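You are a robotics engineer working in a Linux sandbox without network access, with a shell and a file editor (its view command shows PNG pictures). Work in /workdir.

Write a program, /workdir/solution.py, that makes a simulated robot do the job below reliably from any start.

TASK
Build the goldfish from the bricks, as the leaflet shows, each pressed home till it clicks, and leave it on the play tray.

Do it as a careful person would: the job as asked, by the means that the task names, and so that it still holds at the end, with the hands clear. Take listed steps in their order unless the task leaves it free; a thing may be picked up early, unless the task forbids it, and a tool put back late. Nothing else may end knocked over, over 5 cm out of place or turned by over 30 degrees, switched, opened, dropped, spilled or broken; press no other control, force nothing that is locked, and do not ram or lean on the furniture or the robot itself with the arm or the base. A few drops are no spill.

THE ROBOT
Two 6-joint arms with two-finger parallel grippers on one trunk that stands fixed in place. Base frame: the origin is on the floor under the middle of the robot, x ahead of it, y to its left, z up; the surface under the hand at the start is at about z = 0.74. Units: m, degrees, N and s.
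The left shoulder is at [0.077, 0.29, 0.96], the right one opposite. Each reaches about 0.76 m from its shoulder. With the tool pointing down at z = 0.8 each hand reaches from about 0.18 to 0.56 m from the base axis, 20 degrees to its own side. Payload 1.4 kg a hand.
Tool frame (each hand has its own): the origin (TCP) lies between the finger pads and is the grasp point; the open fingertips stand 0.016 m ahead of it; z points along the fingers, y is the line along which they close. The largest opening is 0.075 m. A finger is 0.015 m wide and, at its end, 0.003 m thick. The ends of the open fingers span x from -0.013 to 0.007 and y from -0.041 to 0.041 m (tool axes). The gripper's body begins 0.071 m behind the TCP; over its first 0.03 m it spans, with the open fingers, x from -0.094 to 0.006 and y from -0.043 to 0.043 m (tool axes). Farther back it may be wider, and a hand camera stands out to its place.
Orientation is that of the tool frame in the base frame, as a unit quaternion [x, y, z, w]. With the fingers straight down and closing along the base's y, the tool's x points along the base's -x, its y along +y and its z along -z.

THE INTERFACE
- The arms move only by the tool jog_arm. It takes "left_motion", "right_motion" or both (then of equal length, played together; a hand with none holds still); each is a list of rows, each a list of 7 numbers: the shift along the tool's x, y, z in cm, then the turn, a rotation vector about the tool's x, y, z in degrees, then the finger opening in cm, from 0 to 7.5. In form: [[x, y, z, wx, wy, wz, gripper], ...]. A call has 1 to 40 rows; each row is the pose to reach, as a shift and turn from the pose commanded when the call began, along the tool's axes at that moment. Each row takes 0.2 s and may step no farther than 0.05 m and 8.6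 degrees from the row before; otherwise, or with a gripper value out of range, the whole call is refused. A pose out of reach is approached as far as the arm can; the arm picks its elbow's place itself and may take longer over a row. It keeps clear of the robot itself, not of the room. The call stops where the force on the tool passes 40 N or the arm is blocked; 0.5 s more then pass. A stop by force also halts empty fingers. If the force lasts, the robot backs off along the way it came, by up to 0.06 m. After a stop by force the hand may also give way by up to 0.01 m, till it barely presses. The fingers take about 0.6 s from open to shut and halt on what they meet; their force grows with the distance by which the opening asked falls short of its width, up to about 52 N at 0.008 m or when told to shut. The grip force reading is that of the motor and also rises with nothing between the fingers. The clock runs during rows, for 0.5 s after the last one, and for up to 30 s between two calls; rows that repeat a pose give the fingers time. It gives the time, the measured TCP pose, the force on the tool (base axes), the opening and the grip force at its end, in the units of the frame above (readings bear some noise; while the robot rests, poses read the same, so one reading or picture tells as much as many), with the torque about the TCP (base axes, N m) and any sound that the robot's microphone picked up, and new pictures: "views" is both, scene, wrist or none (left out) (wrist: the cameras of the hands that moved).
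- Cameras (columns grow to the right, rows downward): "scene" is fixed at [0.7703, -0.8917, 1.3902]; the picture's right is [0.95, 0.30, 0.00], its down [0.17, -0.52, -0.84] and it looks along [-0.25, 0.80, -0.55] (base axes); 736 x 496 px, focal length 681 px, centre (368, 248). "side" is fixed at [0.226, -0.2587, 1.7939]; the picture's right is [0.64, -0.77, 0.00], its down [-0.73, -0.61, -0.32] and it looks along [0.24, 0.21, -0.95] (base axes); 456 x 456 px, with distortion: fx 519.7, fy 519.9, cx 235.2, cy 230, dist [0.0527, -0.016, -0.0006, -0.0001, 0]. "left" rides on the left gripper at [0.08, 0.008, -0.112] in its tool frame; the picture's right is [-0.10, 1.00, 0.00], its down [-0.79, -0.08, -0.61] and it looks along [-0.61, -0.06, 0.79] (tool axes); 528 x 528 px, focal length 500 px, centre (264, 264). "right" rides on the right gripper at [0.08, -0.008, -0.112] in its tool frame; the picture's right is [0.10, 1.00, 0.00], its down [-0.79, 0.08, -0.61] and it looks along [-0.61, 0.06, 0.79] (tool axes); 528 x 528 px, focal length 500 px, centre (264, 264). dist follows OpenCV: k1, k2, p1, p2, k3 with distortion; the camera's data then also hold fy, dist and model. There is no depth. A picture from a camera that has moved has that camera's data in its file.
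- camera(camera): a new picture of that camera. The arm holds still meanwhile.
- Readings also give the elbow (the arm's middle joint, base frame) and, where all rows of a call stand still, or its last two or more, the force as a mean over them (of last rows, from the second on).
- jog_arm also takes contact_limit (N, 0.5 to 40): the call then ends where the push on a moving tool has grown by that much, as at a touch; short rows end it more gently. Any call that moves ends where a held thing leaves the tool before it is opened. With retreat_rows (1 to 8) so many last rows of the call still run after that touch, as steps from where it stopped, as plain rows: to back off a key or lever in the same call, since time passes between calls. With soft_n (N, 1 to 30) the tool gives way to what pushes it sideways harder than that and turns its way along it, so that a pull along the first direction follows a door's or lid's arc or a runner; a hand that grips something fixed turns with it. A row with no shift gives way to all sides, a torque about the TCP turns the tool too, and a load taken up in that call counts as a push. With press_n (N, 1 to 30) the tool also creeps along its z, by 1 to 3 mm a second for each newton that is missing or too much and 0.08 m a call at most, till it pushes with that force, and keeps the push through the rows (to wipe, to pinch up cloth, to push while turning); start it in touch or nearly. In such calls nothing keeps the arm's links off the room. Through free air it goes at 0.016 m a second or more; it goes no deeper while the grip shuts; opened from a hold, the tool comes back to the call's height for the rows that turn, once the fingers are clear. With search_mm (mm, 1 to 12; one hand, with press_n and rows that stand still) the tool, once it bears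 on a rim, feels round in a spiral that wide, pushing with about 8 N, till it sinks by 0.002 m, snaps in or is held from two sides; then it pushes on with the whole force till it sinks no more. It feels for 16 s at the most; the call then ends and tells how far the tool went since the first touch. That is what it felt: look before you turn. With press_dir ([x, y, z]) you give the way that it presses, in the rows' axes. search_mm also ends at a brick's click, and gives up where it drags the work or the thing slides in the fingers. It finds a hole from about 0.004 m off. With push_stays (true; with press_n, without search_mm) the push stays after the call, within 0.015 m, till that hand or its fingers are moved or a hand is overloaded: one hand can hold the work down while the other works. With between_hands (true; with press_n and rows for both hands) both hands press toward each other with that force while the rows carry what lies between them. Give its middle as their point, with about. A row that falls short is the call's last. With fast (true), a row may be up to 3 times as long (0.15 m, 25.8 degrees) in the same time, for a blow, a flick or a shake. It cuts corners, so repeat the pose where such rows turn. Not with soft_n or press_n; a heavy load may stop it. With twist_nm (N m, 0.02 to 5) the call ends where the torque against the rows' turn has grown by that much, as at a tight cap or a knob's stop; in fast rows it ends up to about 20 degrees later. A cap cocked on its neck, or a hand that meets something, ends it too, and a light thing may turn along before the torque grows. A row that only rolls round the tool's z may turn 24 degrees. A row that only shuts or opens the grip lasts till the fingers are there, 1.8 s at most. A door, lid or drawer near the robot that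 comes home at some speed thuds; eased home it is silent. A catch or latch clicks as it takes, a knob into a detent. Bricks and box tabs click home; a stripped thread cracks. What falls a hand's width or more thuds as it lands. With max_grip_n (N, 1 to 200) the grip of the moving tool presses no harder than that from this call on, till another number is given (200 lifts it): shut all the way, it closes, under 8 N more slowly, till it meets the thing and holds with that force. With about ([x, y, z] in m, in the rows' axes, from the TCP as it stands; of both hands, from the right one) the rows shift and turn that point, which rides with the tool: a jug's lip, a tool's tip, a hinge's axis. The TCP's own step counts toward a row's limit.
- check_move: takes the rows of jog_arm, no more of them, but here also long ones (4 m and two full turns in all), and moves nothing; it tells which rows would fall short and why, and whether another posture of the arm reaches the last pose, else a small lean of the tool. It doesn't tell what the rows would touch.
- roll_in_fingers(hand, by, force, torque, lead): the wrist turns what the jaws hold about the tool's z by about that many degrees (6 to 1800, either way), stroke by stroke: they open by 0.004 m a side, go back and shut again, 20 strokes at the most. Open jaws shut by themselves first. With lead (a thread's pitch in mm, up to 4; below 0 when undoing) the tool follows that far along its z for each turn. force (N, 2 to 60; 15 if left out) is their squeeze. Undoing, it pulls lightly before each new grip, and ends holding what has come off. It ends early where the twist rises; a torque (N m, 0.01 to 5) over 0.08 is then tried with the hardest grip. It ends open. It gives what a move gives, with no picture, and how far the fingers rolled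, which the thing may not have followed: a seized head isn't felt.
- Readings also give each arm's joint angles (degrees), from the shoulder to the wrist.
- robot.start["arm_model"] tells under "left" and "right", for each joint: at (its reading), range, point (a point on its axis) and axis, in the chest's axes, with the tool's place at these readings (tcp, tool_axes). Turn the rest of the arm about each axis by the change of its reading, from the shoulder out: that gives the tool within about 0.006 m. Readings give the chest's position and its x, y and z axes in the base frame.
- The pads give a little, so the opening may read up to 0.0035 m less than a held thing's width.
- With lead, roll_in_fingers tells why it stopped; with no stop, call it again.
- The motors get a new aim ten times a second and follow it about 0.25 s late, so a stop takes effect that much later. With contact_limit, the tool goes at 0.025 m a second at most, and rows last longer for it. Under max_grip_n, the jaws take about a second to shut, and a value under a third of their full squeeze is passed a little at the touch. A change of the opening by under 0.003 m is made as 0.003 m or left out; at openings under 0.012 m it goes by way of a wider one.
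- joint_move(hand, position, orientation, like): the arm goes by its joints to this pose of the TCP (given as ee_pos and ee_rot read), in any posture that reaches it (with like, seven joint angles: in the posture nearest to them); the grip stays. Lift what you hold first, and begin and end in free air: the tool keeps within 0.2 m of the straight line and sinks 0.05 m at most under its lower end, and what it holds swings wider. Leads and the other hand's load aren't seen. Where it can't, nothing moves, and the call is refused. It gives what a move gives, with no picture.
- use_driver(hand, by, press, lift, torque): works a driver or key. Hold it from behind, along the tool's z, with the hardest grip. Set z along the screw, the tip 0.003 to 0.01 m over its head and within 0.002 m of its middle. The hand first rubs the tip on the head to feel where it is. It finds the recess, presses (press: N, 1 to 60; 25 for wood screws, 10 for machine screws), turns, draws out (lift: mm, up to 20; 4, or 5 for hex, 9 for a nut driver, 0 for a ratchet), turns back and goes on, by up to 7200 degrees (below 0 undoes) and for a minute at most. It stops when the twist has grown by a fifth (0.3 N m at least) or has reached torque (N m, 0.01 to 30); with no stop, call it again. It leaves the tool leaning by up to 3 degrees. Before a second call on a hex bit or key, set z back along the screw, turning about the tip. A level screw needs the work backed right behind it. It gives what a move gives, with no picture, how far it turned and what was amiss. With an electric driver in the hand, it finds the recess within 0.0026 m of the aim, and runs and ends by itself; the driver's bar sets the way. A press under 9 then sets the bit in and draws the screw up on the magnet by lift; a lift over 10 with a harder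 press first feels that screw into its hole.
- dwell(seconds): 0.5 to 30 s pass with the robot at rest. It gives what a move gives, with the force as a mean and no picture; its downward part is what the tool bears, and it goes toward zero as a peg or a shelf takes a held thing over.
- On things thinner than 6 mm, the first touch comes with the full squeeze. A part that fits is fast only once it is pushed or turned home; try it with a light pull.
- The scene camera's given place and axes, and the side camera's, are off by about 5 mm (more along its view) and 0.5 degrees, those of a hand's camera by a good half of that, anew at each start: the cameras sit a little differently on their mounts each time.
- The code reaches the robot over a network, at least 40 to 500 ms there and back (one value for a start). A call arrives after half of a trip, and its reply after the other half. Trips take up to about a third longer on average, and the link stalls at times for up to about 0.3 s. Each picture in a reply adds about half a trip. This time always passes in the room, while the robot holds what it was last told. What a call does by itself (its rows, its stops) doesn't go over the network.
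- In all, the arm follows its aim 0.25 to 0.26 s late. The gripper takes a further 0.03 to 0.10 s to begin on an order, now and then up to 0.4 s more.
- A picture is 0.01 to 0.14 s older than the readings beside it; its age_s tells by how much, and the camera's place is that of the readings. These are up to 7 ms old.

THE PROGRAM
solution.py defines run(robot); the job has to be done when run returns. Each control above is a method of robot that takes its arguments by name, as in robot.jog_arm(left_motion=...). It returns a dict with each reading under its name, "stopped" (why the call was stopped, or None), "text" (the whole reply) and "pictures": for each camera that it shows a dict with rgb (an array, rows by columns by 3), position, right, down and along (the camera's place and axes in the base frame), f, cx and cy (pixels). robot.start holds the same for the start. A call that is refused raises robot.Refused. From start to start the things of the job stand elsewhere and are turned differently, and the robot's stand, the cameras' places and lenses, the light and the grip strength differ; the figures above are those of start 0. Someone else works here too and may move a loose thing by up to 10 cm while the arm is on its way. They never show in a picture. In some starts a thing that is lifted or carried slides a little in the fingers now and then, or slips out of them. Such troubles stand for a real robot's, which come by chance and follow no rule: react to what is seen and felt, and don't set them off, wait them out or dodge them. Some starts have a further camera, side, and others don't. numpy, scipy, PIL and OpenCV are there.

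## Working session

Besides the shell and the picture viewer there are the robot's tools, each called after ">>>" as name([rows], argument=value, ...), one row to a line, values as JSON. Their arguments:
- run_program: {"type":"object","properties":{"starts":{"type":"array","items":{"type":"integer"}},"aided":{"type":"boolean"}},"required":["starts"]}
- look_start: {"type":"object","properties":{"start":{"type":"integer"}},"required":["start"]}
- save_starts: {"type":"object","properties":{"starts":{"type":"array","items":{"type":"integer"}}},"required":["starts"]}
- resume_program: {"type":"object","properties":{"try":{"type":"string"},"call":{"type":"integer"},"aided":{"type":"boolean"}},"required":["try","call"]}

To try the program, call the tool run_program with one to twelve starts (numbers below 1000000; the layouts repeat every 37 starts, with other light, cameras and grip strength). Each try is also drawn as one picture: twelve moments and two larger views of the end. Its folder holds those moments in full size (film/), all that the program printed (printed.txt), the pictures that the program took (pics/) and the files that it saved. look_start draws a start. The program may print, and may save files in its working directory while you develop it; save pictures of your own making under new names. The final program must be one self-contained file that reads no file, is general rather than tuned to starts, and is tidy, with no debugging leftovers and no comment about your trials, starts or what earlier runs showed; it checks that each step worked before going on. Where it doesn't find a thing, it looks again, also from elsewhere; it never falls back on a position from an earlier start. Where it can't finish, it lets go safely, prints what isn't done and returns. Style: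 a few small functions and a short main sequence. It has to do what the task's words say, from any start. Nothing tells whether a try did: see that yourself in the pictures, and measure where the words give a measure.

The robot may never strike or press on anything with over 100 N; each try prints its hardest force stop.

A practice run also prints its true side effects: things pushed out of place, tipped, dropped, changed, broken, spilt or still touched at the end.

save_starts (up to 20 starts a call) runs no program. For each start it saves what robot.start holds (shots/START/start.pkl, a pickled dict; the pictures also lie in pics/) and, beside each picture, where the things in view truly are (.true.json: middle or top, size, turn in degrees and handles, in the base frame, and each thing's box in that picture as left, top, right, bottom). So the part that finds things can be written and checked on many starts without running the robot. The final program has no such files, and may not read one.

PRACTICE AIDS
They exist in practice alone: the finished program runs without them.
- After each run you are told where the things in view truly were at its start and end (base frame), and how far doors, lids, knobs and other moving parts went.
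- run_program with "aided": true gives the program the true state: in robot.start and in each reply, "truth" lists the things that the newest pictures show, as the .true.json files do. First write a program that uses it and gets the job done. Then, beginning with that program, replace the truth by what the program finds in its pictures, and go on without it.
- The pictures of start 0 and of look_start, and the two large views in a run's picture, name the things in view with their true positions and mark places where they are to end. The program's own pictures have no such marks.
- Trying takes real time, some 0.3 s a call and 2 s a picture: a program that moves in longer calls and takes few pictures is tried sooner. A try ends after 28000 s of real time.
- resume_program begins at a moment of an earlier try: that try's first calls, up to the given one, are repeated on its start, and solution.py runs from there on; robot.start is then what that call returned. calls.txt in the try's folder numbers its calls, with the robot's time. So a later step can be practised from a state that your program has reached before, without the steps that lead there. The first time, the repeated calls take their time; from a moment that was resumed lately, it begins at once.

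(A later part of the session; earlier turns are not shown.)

```bash
cd /workdir && cat src/h_seat.py src/z_main.py; cat dev/drop.py dev/trace.py
```

```text
# ---------------------------------------------------------------- seating a brick

BLOOM = np.array([0.0003, 0.0003, 0])  # A bright brick seems to lie a little beyond its place.
AIMS = np.array([0, 0, 0, 0.3, -0.3, 0, 0.6, -0.6]) / 1000


class Seating:
    """Brings the held brick onto its studs.

    The arm is exact only across its own plane. So the brick is lined up that way in the air, set on the studs
    a little short of its seat, and drawn along the plane until it sinks in.
    """

    def __init__(self, scene, arm, step):
        self.scene, self.arm, self.step = scene, arm, step
        self.depths, self.contact, self.clicks, self.engaged = [0.0], [], arm.clicks, False
        self.aim, self.drift, self.urge = 0.0, 0.0, 0
        self.span = norm(step.studs - step.centre, axis=1).max()
        self.over = max(place[2, 3] + shape.height for shape, place in step.near) + 0.018
        self.force = 9 + 2.2 * len(step.studs)

    def tool_at(self, shift):
        return frame(pos=shift) @ self.scene.base @ self.step.place @ inv(self.arm.load.pose)

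    def find_seat(self):
        """Hovers over the seat. Rows of studs look alike, so the hand steps aside till an end of the plate shows."""
        arm, scene = self.arm, self.scene
        for aside, lead in ((0, 0.012), (0.035, 0.009), (0.07, 0.006), (-0.04, 0.006), (0.1, 0.005)):
            tool = self.tool_at((self.over + abs(aside)) * UP)
            travel(scene, arm, frame(pos=aside * unit(tool[:3, 0] * (1, 1, 0))) @ tool)
            view = arm.view()
            base, masks = see_model(scene, view, arm.carried()), colour_masks(view, scene.tray)
            here, *beside = (likeness(view, masks, scene.built, base @ hop, arm.carried()) for hop in HOPS)
            if here > max(beside) + lead and scene.merit > SURE and lean_of(base) < 8:
                scene.base = arm.level(base)
                break
        else:
            raise Trouble("the seat isn't to be made out")
        if leeway(arm.hand, arm.as_read(self.tool_at(0.01 * UP))) < 0.2:
            raise Trouble("the seat is out of reach with this grip")
        if norm((self.tool_at(self.over * UP) - arm.tool())[:3, 3]) > 0.025:
            travel(scene, arm, self.tool_at(self.over * UP))

    def look(self, afresh=False):
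        """Finds the brick and its seat. A touch bends the arm, so the plate's pose is kept only from free air."""
        arm, scene, view = self.arm, self.scene, self.arm.view()
        guesses = [arm.tool() @ pose for pose in self.contact]
        base = see_model(scene, view, arm.carried(), guesses)
        moves = [(base - guess)[:3] @ self.step.place[:, 3] @ base[:3, :2] for guess in guesses + [scene.base]]
        if (np.abs(moves) > (0.012, 0.02)).any(1).all():
            raise Trouble("the base plate has moved")
        others = [(shape, base @ place) for shape, place in scene.built[1:]]
        self.brick = follow_load(arm, view, others)
        self.seat, self.ray = base @ self.step.place, unit((self.brick - view.pose)[:3, 3])
        if afresh:
            # Over the pale tray a brick looks too far off, over the dark plate too near, unless it is black.
            seen = fit(view, alone(self.step.shape), self.brick, HELD, others)[0]
            self.depths = [0.55 * (seen - self.brick)[:3, 3] @ self.ray - 0.0006 * (self.step.shape is EYE)]
        self.measure()
        self.contact = [inv(arm.tool()) @ base] * int(self.gap < STUD_HEIGHT + 0.001)
        scene.base = scene.base if self.contact else base

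    def measure(self):
        """The brick against its seat: outward, across, up, the turn, and the gap at its lowest stud."""
        self.depth = np.median(self.depths[-3:])
        self.shift = frame(pos=self.ray * (self.depth - BLOOM * (self.step.shape is not EYE)))
        brick, centre = self.shift @ self.brick, self.step.centre
        self.point, self.turned = apply(brick, centre), yaw_of(inv(self.seat) @ brick)
        self.miss = self.point - apply(self.seat, centre)
        self.out, self.across, self.up = self.arm.axes() @ self.miss
        self.gap = apply(inv(self.seat) @ brick, self.step.studs)[:, 2].min()

    def feel_depth(self, most=0.0025):
        """Resting on the studs, and not on a plate beside them, the brick's height is known, and so its distance."""
        off, clearances = self.gap - STUD_HEIGHT, self.step.ways @ self.seat[:3, :3].T @ self.miss
        ledge = self.step.shape.height == PLATE and (clearances < 0.0015).any()
        if norm(self.miss[:2]) > 0.0011 and -most < off < (0.001 if ledge else most):
            self.depths += [self.depth - off / self.ray[2]] * (2 if off < 0 else 1)
            self.measure()

    def caught(self):
        return norm(self.miss[:2]) < 0.0015 and self.gap < STUD_HEIGHT - 0.0004

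    def come_near(self):
        self.away = self.seat[:3, :3] @ self.step.ways.sum(0)
        self.side = 1 if self.arm.axes()[0] @ self.away > 0 else -1
        shift = 0.003 * self.away + 0.002 * self.side * self.arm.axes()[0]
        heights = [self.over - 0.004] * int(self.up > self.over - 0.012) + [0.011]
        self.arm.move(*[self.tool_at(shift + height * UP) for height in heights], look=True)
        self.look()

    def sound(self):
        """Rests the brick on the studs well off its seat and its neighbours, only to feel its distance."""
        self.come_near()
        for shift in ((0.003 * self.side - self.out, STUD_HEIGHT - 0.002 - self.up), (0, 0)):
            self.arm.bear(self.point, shift, (0, -5))
            self.look()
            self.feel_depth(0.004)
        self.back_off()

    def line_up(self):
        """In the air, nudges shoulder and wrist joints, each only if what it mainly governs is off."""
        for count in range(9):
            errors = np.array([self.up - 0.009, self.out - 0.0025 * self.side,
                               self.across + self.drift - self.aim, self.turned])
            fine = 0.00022 + 0.00003 * count
            off = np.abs(errors) > (0.0035 if errors[0] < 0 else 0.007, 0.0025 if self.away.any() else 0.006, fine,
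                                    np.degrees(fine / (self.span + 1e-6)))
            if not off.any():
                return True
            rates, joints, turns = self.arm.rates(self.point), np.array([1, 3, 4, 5])[off], np.zeros(6)
            turns[joints] = np.linalg.solve(rates[np.ix_(np.array([2, 0, 1, 5])[off], joints)], -errors[off])
            sides = np.where(self.arm.axes() @ self.away @ rates[:3] > 0, 1, -1)
            sides[1] = -1
            self.arm.nudge(turns, sides)
            self.look()
        return False

    def draw_in(self):
        """Sets the brick on the studs, draws it over its seat and presses where it seems to sink in."""
        self.arm.bear(self.point, (0.0018 * self.side - self.out, STUD_HEIGHT - 0.001 - self.up), (0, -3.5))
        way, pull, passes, before, tried = -self.side, 0.9, 0, np.inf, np.inf
        for _ in range(10):
            self.look()
            self.feel_depth()
            stuck = abs(self.out - before) < max(0.0003, abs(before) / 2)
            close = abs(self.out) < np.interp(pull * stuck, [1.3, 1.8, 2.7], [0.0003, 0.0007, 0.0015])
            if (self.caught() or close and abs(self.across) < 0.001) and abs(self.out - tried) > 0.0002:
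                if self.press_home():
                    return True
                tried = self.out
            if way * self.out > 0.0007:
                way, passes = -way, passes + 1
            astray = abs(self.across + self.drift / 2 - self.aim) > 0.0007 + abs(self.drift) / 2
            if astray or self.gap > STUD_HEIGHT + 0.0018 or passes > 1 or pull > 3:
                return False
            before, pull = self.out, pull + 0.45 * stuck
            self.arm.bear(self.point, (way * max(0.0003 - way * self.out, 0.0003), 0), (way * pull, -4))
        return False

    def press(self, force, lean=(0, 0, 0)):
        """Presses the brick down in the middle of its studs, or off that by `lean`; tells whether it has clicked."""
        self.arm.press(self.seat @ inv(self.shift @ self.brick) @ self.arm.tool(),
                       self.point + self.seat[:3, :3] @ lean, min(force, 2 * self.force, 32))
        self.look()
        return self.arm.clicks > self.clicks

    def press_home(self):
        """Presses, harder as long as the brick is on its way down, and rocks it for its click; tells if it is down."""
        for count in range(4):
            self.engaged = True
            clicked = self.press(self.force + self.urge + 4 * count) and (
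                norm(np.cross(self.miss, self.ray)) < 0.001 or norm(self.miss[:2]) < 0.0025 and self.up < 0.0015)
            down = clicked or (self.caught() and self.up < 0.0015)
            self.engaged = down or self.gap < STUD_HEIGHT - 0.0009
            if clicked or (down and count) or not self.engaged:
                break
        for force, lean in product((28, 32), self.step.leans):
            clicked = clicked or (down and self.press(force, lean))
        self.urge += 2
        self.arm.relax()
        return down

    def back_off(self):
        """Lifts the brick off the studs, farther if the arm hangs back; tells whether it came free."""
        start, rise = self.arm.tool(), max(0.014 - self.up, 0.003)
        for extra in (0, 0.005, 0.01):
            self.arm.move(raised(start, rise + extra), look=True)
            self.look()
            if not self.contact or (self.arm.tool() - start)[2, 3] > 0.7 * rise:
                break
        self.engaged &= bool(self.contact)
        return not self.contact

    def attempt(self):
        """One go at the seat. If it fails, the next allows for how far the brick drifted aside on the studs."""
        self.come_near()
        if self.line_up():
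            across, depth = self.across, self.depth
            if self.draw_in():
                return True
            drift = self.across - across - (self.depth - depth) * self.ray @ self.arm.axes()[1]
            self.drift = 0.3 * self.drift + 0.5 * np.clip(drift, -0.001, 0.001)
        puzzled = abs(self.gap - STUD_HEIGHT) > 0.001
        if not self.back_off():
            self.arm.move(self.tool_at(self.up * UP), look=True)
            self.look()
            return self.press_home() or self.caught()
        if puzzled:
            self.sound()
        return False

    def finish(self):
        """Ends with the brick on its studs, as a rule all the way down. One that may stick there isn't pulled up."""
        self.find_seat()
        self.look(afresh=self.arm.width() > 2.5 * STUD_RADIUS)
        try:
            for self.aim in AIMS:
                if self.attempt():
                    return
            raise Trouble(f"the {self.step.shape.name} didn't go onto its studs")
        except Trouble:
            if not (self.engaged or self.caught()):
                raise


def tamp(job, spot, width):
    """Presses the model down at a spot, harder each time, till no click is missing; tells whether it could."""
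    route, before = tamping_route(job.scene, spot, width), job.unclicked()
    if not route:
        return False
    arm, grip = route
    reach_model(job, arm, grip)
    if width:
        arm.grip(0)
    else:
        out, _, up = arm.axes() @ (job.scene.base @ grip.pose - arm.tool())[:3, 3]
        arm.bear(apply(arm.tool(), FINGERTIP * UP), (out, up - 0.002), (0, -3))
    tool, firm = arm.tool(), bears_hard_push(spot)
    for force in (7, 14, 22, 29, 35)[:5 if firm else 4 if spot[0] > 0 else 2]:
        if job.unclicked() > job.excused and (firm or job.unclicked() <= before):
            arm.press(tool, apply(tool, FINGERTIP * UP), force)
    arm.relax()
    if width:
        arm.grip(grip.wide)
    arm.move(raised(arm.tool(), 0.035), look=True)
    return True


def check_latest(job):
    """Unless its click was heard, the latest brick counts as built in only while it shows at its seat."""
    scene, view = job.scene, job.arm.view()
    scene.base = see_model(scene, view)
    *others, (shape, seat_pose) = [(shape, scene.base @ place) for shape, place in scene.built[1:]]
    pose, merit = fit(view, alone(shape), seat_pose, HELD, others, reach=8)
    off = norm(np.cross(apply(pose - seat_pose, shape.middle), unit((pose - view.pose)[:3, 3])))
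    if job.unclicked() > job.excused and merit and (merit < 0.42 or off > 0.002):
        scene.built.pop()
        raise Trouble(f"the {shape.name} hasn't stayed on its studs")


def make_fast(job):
    """Presses on the latest bricks while clicks are missing; those that stay away get a longer try at the end."""
    check_latest(job)
    presses = [press for step in reversed(job.done()) for press in step.presses]
    job.excused, presses, most = (job.excused, presses, 4) if job.left_to_do() else (0, presses * 2, 14)
    tamped = 0
    for spot, width in presses:
        if job.unclicked() > job.excused and tamped < most and tamp(job, spot, width):
            tamped += 1
            if tamped == 1:
                check_latest(job)
    job.excused = job.unclicked()


# ---------------------------------------------------------------- the job

PATIENCE, LONGEST = 20, 7200


def fetch(job, step):
    """Picks up the step's brick with a grip that suits its seat, moving it elsewhere first if need be."""
    scene = job.scene
    bricks = [brick for brick in scene.loose if brick.shape is step.shape]
    if not bricks:
        raise Trouble(f"no loose {step.shape.name} is to be seen")
    brick = min(bricks, key=lambda brick: (not brick.astray(), direct_costs(scene, step, brick.pose).min()))
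    for _ in range(4):
        job.spot = brick.pose[:3, 3]
        route = lean_of(brick.pose) < 20 and direct_route(scene, step, brick, brick.pose)
        if route:
            grip = route[1]
            return take(job, brick, route, lambda tool: grip.by_stud or step.suits(tool, grip.width))
        route, stop = (None, None) if brick.astray() else detour(scene, step, brick)
        step.balks += not (route or brick.astray())
        if not route and (brick.astray() or step.balks > 1):
            route = rescue_route(scene, brick) or make_room(job, brick)
        if not route:
            scene.loose = [other for other in scene.loose if norm((other.pose - brick.pose)[:3, 3]) > 0.09]
            raise Trouble(f"the {step.shape.name} can't be fetched from where it seems to lie")
        arm = take(job, brick, route)
        brick = put_down(scene, arm, parking_place(scene, arm) if stop is None else stop)
    raise Trouble(f"the {step.shape.name} can't be brought to its seat")


def lay_out(job):
    if not job.scene.loose:
        survey(job)
    shift_plate(job)


def add_brick(job, step):
    if step in job.left_to_do():
        if min(seat_costs(arm, step, job.scene.base).min() for arm in job.arms) > 6:
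            shift_plate(job)
        arm = fetch(job, step)
        Seating(job.scene, arm, step).finish()
        job.scene.built.append((step.shape, step.place))
        let_go(job.scene, arm)
    make_fast(job)


def free_hand(job):
    """Lifts the hand clear, finds the model anew and sets down what the hand holds."""
    scene, arm = job.scene, job.arm
    if arm.load and arm.width() > 0.004:
        arm.move(raised(arm.tool(), 0.03))
    else:
        let_go(scene, arm)
    try:
        locate_model(job, arm)
    finally:
        if arm.load:
            put_down(scene, arm, parking_place(scene, arm))


def recover(job, doubtful):
    """Frees the hand and finds things anew. Only a brick that stays missing or in doubt is taken to have tumbled."""
    near, job.arm.adrift = [job.arm.tool()[:3, 3], job.spot], True
    free_hand(job)
    job.scene.loose = [brick for brick in job.scene.loose if not brick.astray()]
    if missing(job, 0):
        survey(job, near)
    for shape in set(job.wanted()[:1]) & set(missing(job, 0.7 * doubtful)):
        survey(job, near, shape)
    shift_plate(job)


def persist(job, action, *details):
    """Carries an action out, starting over after each setback; tells whether it worked in the end."""
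    for setbacks in range(PATIENCE):
        if job.arm.reply['clock'] > LONGEST:
            break
        try:
            if setbacks and job.ready:
                recover(job, doubtful=setbacks % 2 == 0)
            action(job, *details)
            return True
        except (Trouble, job.robot.Refused) as trouble:
            print(f"Setback: {trouble}")
    return False


def withdraw(job):
    """Sets down what is still held and takes the hand away from the work."""
    for _ in range(3):
        with suppress(Trouble, job.robot.Refused):
            if job.arm.load or job.arm.opening == 0:
                free_hand(job)
            return travel(job.scene, job.arm, resting(job.arm.hand), WIDEST, look=False)


def run(robot):
    job = Job(robot)
    going = persist(job, prepare) and persist(job, lay_out)
    while going and job.left_to_do():
        going = persist(job, add_brick, job.next_step())
    if job.scene:
        withdraw(job)
    if job.left_to_do():
        print("Not done; still to be fitted:", ', '.join(shape.name for shape in job.wanted()))
    elif job.unclicked() > 0:
        print(f"All bricks are in place, but {job.unclicked()} of them weren't heard to click.")
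    else:
        print("The goldfish is built.")
LONGEST = 1150
_fetch = fetch; _dropped = set()
def fetch(job, step):
    arm = _fetch(job, step); n = len(job.done())
    rng = np.random.default_rng([n, int(abs(job.robot.start['left_ee_pos'][1]) * 1e4)])
    if n not in _dropped and rng.random() < 0.45:
        _dropped.add(n); share = min(rng.random() * 1.4, 1)
        s = Seating(job.scene, arm, step); goal = s.tool_at(s.over * UP); a, b = arm.joints(), arm.joints_for(goal)
        pose = arm.tool(a + share * (b - a)); pose = raised(pose, max(goal[2, 3] - pose[2, 3], 0))
        travel(job.scene, arm, pose, look=False); say('DROP', round(share, 2), xy(arm.carried()[0][1]))
        arm.grip(arm.width() + 0.008); arm.grip(0)
        raise Stopped('dropped')
    return arm
import sys as _sys, copy as _copy
_G = globals(); _R = {}
def say(*a): print(len(_R['r'].log) - 1, *a, flush=True, file=_R['f'])
def _wrap(owner, name, after=None, before=None):
    f = owner[name] if isinstance(owner, dict) else getattr(owner, name)
    def g(*a, **k):
        if before: before(*a, **k)
        try: r = f(*a, **k)
        except Trouble as e:
            if not getattr(e, 'told', 0): e.told = 1; say('TROUBLE in', name, e)
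            raise
        if after: after(r, *a, **k)
        return r
    if isinstance(owner, dict): owner[name] = g
    else: setattr(owner, name, g)
def xy(p): return None if p is None else np.r_[p[:3, 3] * 1000, yaw_of(p), lean_of(p)].round(1)
def _state(job):
    sc = job.scene; sh = [s for s, _ in LEAFLET]
    if sc is None: return None
    return dict(tray=sc.tray, base=sc.base, built=[(sh.index(s), p) for s, p in sc.built[1:]], loose=[(sh.index(b.shape), b.pose, b.score) for b in sc.loose], hand=job.arm and job.arm.hand, merit=sc.merit,
                arms={a.hand: dict(error=a.error, offset=a.offset.copy(), mount=a.mount, command=a.command, opening=a.opening, clicks=a.clicks, lags=a.lags.copy(), load=a.load and (sh.index(a.load.shape), a.load.pose, a.load.score)) for a in job.arms})
def _note(tag): _R['r'].note(tag, _state(_R['job']))
_wrap(Job, '__init__', lambda r, job, robot: _R.update(job=job))
_wrap(Arm, 'view', lambda r, a: _note('view'))
_wrap(Arm, 'play', lambda r, a, *x, **k: [say('   ', l) for l in extra(a.reply)[0] if not l.startswith('stops so')])
_wrap(Arm, 'level', lambda r, a, *x: say('level', a.hand, mm(frame(a.error))[3:], a.offset * 1e3, xy(r)))
_wrap(_G, 'fit', lambda r, *a, **k: _R.update(merit=round(r[1], 2), off=round(1000 * norm(np.cross(apply(r[0] - a[2], a[1][0][0].middle), unit((r[0] - a[0].pose)[:3, 3]))), 2)))
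_wrap(_G, 'calibrate', lambda r, *a: say('mount', mm(r[0]), round(r[1], 2)))
_wrap(_G, 'find_tray', lambda r, *a: say('tray', xy(r[0]), round(r[1], 2)))
_wrap(_G, 'find_model', lambda r, *a: say('find_model', xy(r[0]), round(r[1], 2)))
_wrap(_G, 'note_bricks', lambda r, job, *a, **k: say('noted', job.arm.hand, len(job.scene.loose), 'of', len(job.left_to_do()), [(b.shape.name, round(float(b.score), 2)) for b in job.scene.loose if b.score < .68]))
_wrap(_G, 'see_brick', lambda r, sc, v, b, pose, wide: say('  see', b.shape.name, mm(inv(pose) @ r), _R['merit']))
_wrap(_G, 'see_model'); _wrap(_G, 'see_load', lambda r, a, *x: say('    load', mm(inv(_R['lp']) @ a.load.pose), round(a.load.score, 2)), lambda a, *x: _R.update(lp=a.load.pose)); _wrap(_G, 'recover', None, lambda j, **k: (_note('recover'), say('RECOVER'))); _wrap(_G, 'fetch'); _wrap(_G, 'travel')
_wrap(_G, 'straddle', lambda r, sc, a, grip, *x: say('  straddled', mm(inv(grip.pose) @ inv(r) @ a.tool())))
_wrap(_G, 'take', lambda a, job, b, route, *x: say('  held', mm(route[1].pose @ a.load.pose), round(a.load.score, 2), a.width()),
      lambda job, b, route, *x: say(' take', b.shape.name, route[0].hand, 'yaw', round(yaw_of(route[1].pose @ flat(0, 0, 0, 90)) - 90), 'tilt', route[1].tilt, 'tip', route[1].tip * 1000, 'at', xy(route[2])))
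_wrap(_G, 'put_down', None, lambda sc, a, pose, *x: say(' put_down', xy(pose)))
_wrap(_G, 'shift_plate', lambda r, job, *a: say('plate', xy(job.scene.base)))
_wrap(_G, 'add_brick', lambda r, job, st: say('DONE', len(job.scene.built) - 1, 'unclicked', job.unclicked(), 'merit', round(job.scene.merit, 2), 'clock', job.arm.reply['clock'], 'real', round(time.time() - _R['r'].t0)),
      lambda job, st: (_note('step'), say('STEP', len(job.scene.built), st.shape.name)))
def _look(r, s, *a, **k):
    say('   ', _sys._getframe(2).f_code.co_name.replace('press', 'press_h')[:7].ljust(7), np.array([s.out * 1e3, s.across * 1e3, s.up * 1e3, s.gap * 1e3, s.turned, lean_of(inv(s.seat) @ s.brick)]), 'd', round(s.depth * 1e3, 2), 'm', round(s.arm.load.score, 2), round(s.scene.merit, 2), 'F', (s.arm.reply.get(s.arm.hand + '_mean force') or s.arm.value('ft_force'))[2])
_wrap(Seating, 'look', _look)
_wrap(Seating, 'come_near', lambda r, s: say('  attempt aim', round(s.aim * 1e3, 1), round(s.drift * 1e3, 2), 'away', s.arm.axes() @ s.away, 'side', s.side, 'q', s.arm.joints().round()))
_wrap(_G, 'tamp', lambda r, job, spot, w: r and say(' tamped', (spot[:2] / PITCH + (5, 3)).round(1), round(spot[2] * 1000), 'clasp' if w else 'tip', 'unclicked', job.unclicked()))
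_wrap(_G, 'feel_for_stud', lambda r, a: say('  felt', a.width()))
_wrap(_G, 'rescue_route', lambda r, *a: say('  rescue')); _wrap(_G, 'make_room', None, lambda *a: say('MAKE ROOM')); _wrap(_G, 'prepare'); _wrap(_G, 'check_latest', lambda r, job: say('  checked', _R['merit'], _R['off'], job.unclicked())); _wrap(Seating, 'find_seat'); _wrap(_G, 'free_hand')
_wrap(_G, 'note_stray', lambda r, job, v, s: say('strays', [(b.shape.name, round(float(b.score), 2), xy(b.pose)) for b in job.scene.loose if b.astray() or b.score < .7]))
_run = run
def run(robot):
    robot = _R['r'] = Tap(robot); _R['f'] = open('trace.txt', 'w')
    try: _run(robot)
    except Exception: traceback.print_exc(file=_sys.stdout)
    finally: robot.save(); print('BUILT', _R['job'].scene and len(_R['job'].scene.built) - 1)
```

```bash
cd /workdir && sed -i 's/^LONGEST = 1150/LONGEST = 2600/; s/rng.random() < 0.45/rng.random() < 0.2/' dev/drop.py && ./build.sh dev/tap.py dev/trace.py dev/drop.py && python -c "import solution" && cat dev/sumr.py dev/ts.sh dev/tr.sh dev/show.py && python dev/sumr.py 031 | cut -c1-200 | head -40; df -h /workdir | tail -1
```

```text
import sys,glob,re
for d in sorted(glob.glob(f'/workdir/runs/{sys.argv[1]}*')):
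    L=open(d+'/trace.txt').read().split('\n'); out=[]; att=0; c0=None; tr=[]
    for l in L:
        w=l.split()
        if len(w)<2: continue
        if w[1]=='STEP' and c0 is None: c0=int(w[0])
        if w[1]=='attempt': att+=1
        if w[1]=='TROUBLE': tr.append(f'{w[0]}:'+' '.join(w[3:])[:70])
        if w[1]=='DONE': out.append(f'{w[2]}@{c0}:{int(w[0])-c0}'+'*'*(att-1)); att=0; c0=None
    print(d.split('/')[-1],' '.join(out)); print('    ',' | '.join(tr))
#!/bin/sh
# seating lines only; runs of line_up shortened to the last
/workdir/dev/tr.sh $1 $2 $3 | grep -v ' see \|stops so far\|straddled' | sed 's/ m 0\.[0-9]* 0\.[0-9]*//' | awk '{ if ($2=="line_up") {n++; l=$0} else { if (n) print l, "x" n; n=0; print } }' | cut -c1-105
#!/bin/sh
awk -v a=$2 -v b=$3 '$1+0>=a && $1+0<=b' /workdir/runs/$1/trace.txt | sed 's/  */ /g; s/\[ /[/g' | cut -c1-150
"""show.py run:call[:k] ... draws the refitted model and the load"""
from common import *
import solution as S
from solution import *
t=[]; Rs={}
args=[a for a in sys.argv[1:] if ':' in a]; plain='-p' in sys.argv; crop='-c' in sys.argv
for arg in args:
    run,calls=arg.split(':'); R=Rs.get(run) or Rs.setdefault(run,load_run(run))
    for i in map(int,calls.split(',')):
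        try: v,sc,a=replay(R,i)
        except IndexError:
            c=list(R[0][i][2]['pictures'])[0]; v=View(R[2](i,c)); v.rgb=cv2.resize(v.rgb,(528,400)) if c=='scene' else v.rgb; sc=None
        items=[]
        if not plain and sc:
            p,me=fit_model(v,colour_masks(v,sc.tray),sc.built,sc.base,a.carried()); p,me=max((p,me*1.1),find_model(v,sc.tray,sc.built,sc.base,a.carried()),key=merit_of)
            items=[(sc.built,p,(255,255,0),a.carried())]*(me>0)+[(alone(s),q,(0,255,0)) for s,q in a.carried()]
        im=draw(v,items,(132,90,396,290) if crop else (0,0,528,400),2 if crop else 1,1.4)
        t.append(cv2.putText(im,f'{run[-3:]}:{i}',(4,16),0,.5,(255,255,255),1))
sheet(t,3 if len(t)>4 or len(t)==3 else 2)
031_start587 1@26:15 2@41:20 3@61:17 4@78:19 5@97:16 6@113:16 7@129:21 8@150:20 9@170:16 10@186:25 11@211:16 12@227:16 13@243:16 14@259:16 15@275:53 16@328:15 17@343:14
     
031_start588 1@26:14 2@40:16 3@56:16 4@72:42* 5@114:18 6@132:16 7@148:24 8@172:17 9@189:16 10@205:20 11@225:19 12@244:29 13@273:28 14@301:34 15@335:31 16@366:22 17@388:17
     
031_start589 1@21:20 2@41:21 3@62:16 4@78:17 5@95:18 6@113:23 7@136:32** 8@168:17 9@185:24 10@209:33 11@242:14 12@256:33* 13@289:19 14@308:30* 15@338:27 16@365:33 17@398:19
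     
031_start614 1@24:14 2@38:16 3@54:13 4@67:28 5@95:17 6@112:20* 7@132:15 8@147:19 9@166:20 10@186:27 11@213:16 12@229:31* 13@260:27 14@287:52* 15@339:36 16@375:27 17@402:18
     
031_start615 1@15:13 2@28:33 3@61:15 4@76:19 5@95:13 6@108:20 7@128:18 8@146:20 9@166:16 10@182:24 11@206:19 12@225:24 13@249:23 14@272:13 15@285:44 16@329:18 17@347:174
     31:see_brick the light blue 2x3 brick isn't where it was | 250:see_brick the white 1x2 brick isn't where it was
031_start616 1@16:13 2@29:28 3@57:20 4@77:33 5@110:14 6@124:46** 7@170:20 8@190:17 9@207:28 10@235:15 11@250:16 12@266:25 13@291:19 14@310:16 15@326:38 16@364:36 17@400:47*
     58:see_brick the green 2x2 round plate isn't where it was
031_start617 1@24:15 2@39:30 3@69:15 4@84:18 5@102:19 6@121:19 7@140:21 8@161:29 9@190:39** 10@229:17 11@246:18 12@264:23 13@287:15 14@302:17 15@319:25 16@344:28 17@372:23
     345:see_brick the red 2x3 sloped brick isn't where it was
031_start618 1@18:17 2@35:17 3@52:14 4@66:17 5@83:11 6@94:32 7@126:24 8@150:16 9@166:13 10@179:23 11@202:30** 12@232:17 13@249:17 14@266:14 15@280:48 16@328:12 17@340:28
     
031_start619 1@28:16 2@44:21 3@65:20 4@85:19 5@104:18 6@122:14 7@136:20 8@156:17 9@173:16 10@189:26 11@215:22 12@237:16 13@253:18 14@271:60** 15@331:53* 16@384:12 17@396:20
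     
031_start620 1@29:16 2@45:15 3@60:15 4@75:21 5@96:29* 6@125:19 7@144:18 8@162:17 9@179:15 10@194:24 11@218:13 12@231:21 13@252:21* 14@273:37* 15@310:33 16@343:16 17@359:16
     
031_start621 1@15:15 2@30:37* 3@67:15 4@82:25* 5@107:15 6@122:16 7@138:18 8@156:30 9@186:23 10@209:23 11@232:12 12@244:15 13@259:29* 14@288:35** 15@323:24 16@347:26 17@373:109******
     
031_start622 1@16:20 2@36:31 3@67:23 4@90:31* 5@121:21 6@142:20 7@162:17 8@179:17 9@196:24 10@220:23 11@243:17 12@260:21 13@281:14 14@295:61**** 15@356:23 16@379:94 17@473:21
     70:see_brick the green 2x2 round plate isn't where it was | 397:straddle the fingers didn't get round the brick | 410:straddle the fingers didn't get round the brick | 426:straddle the fingers di
/dev/vda        252G   12G   70G  15% /
```

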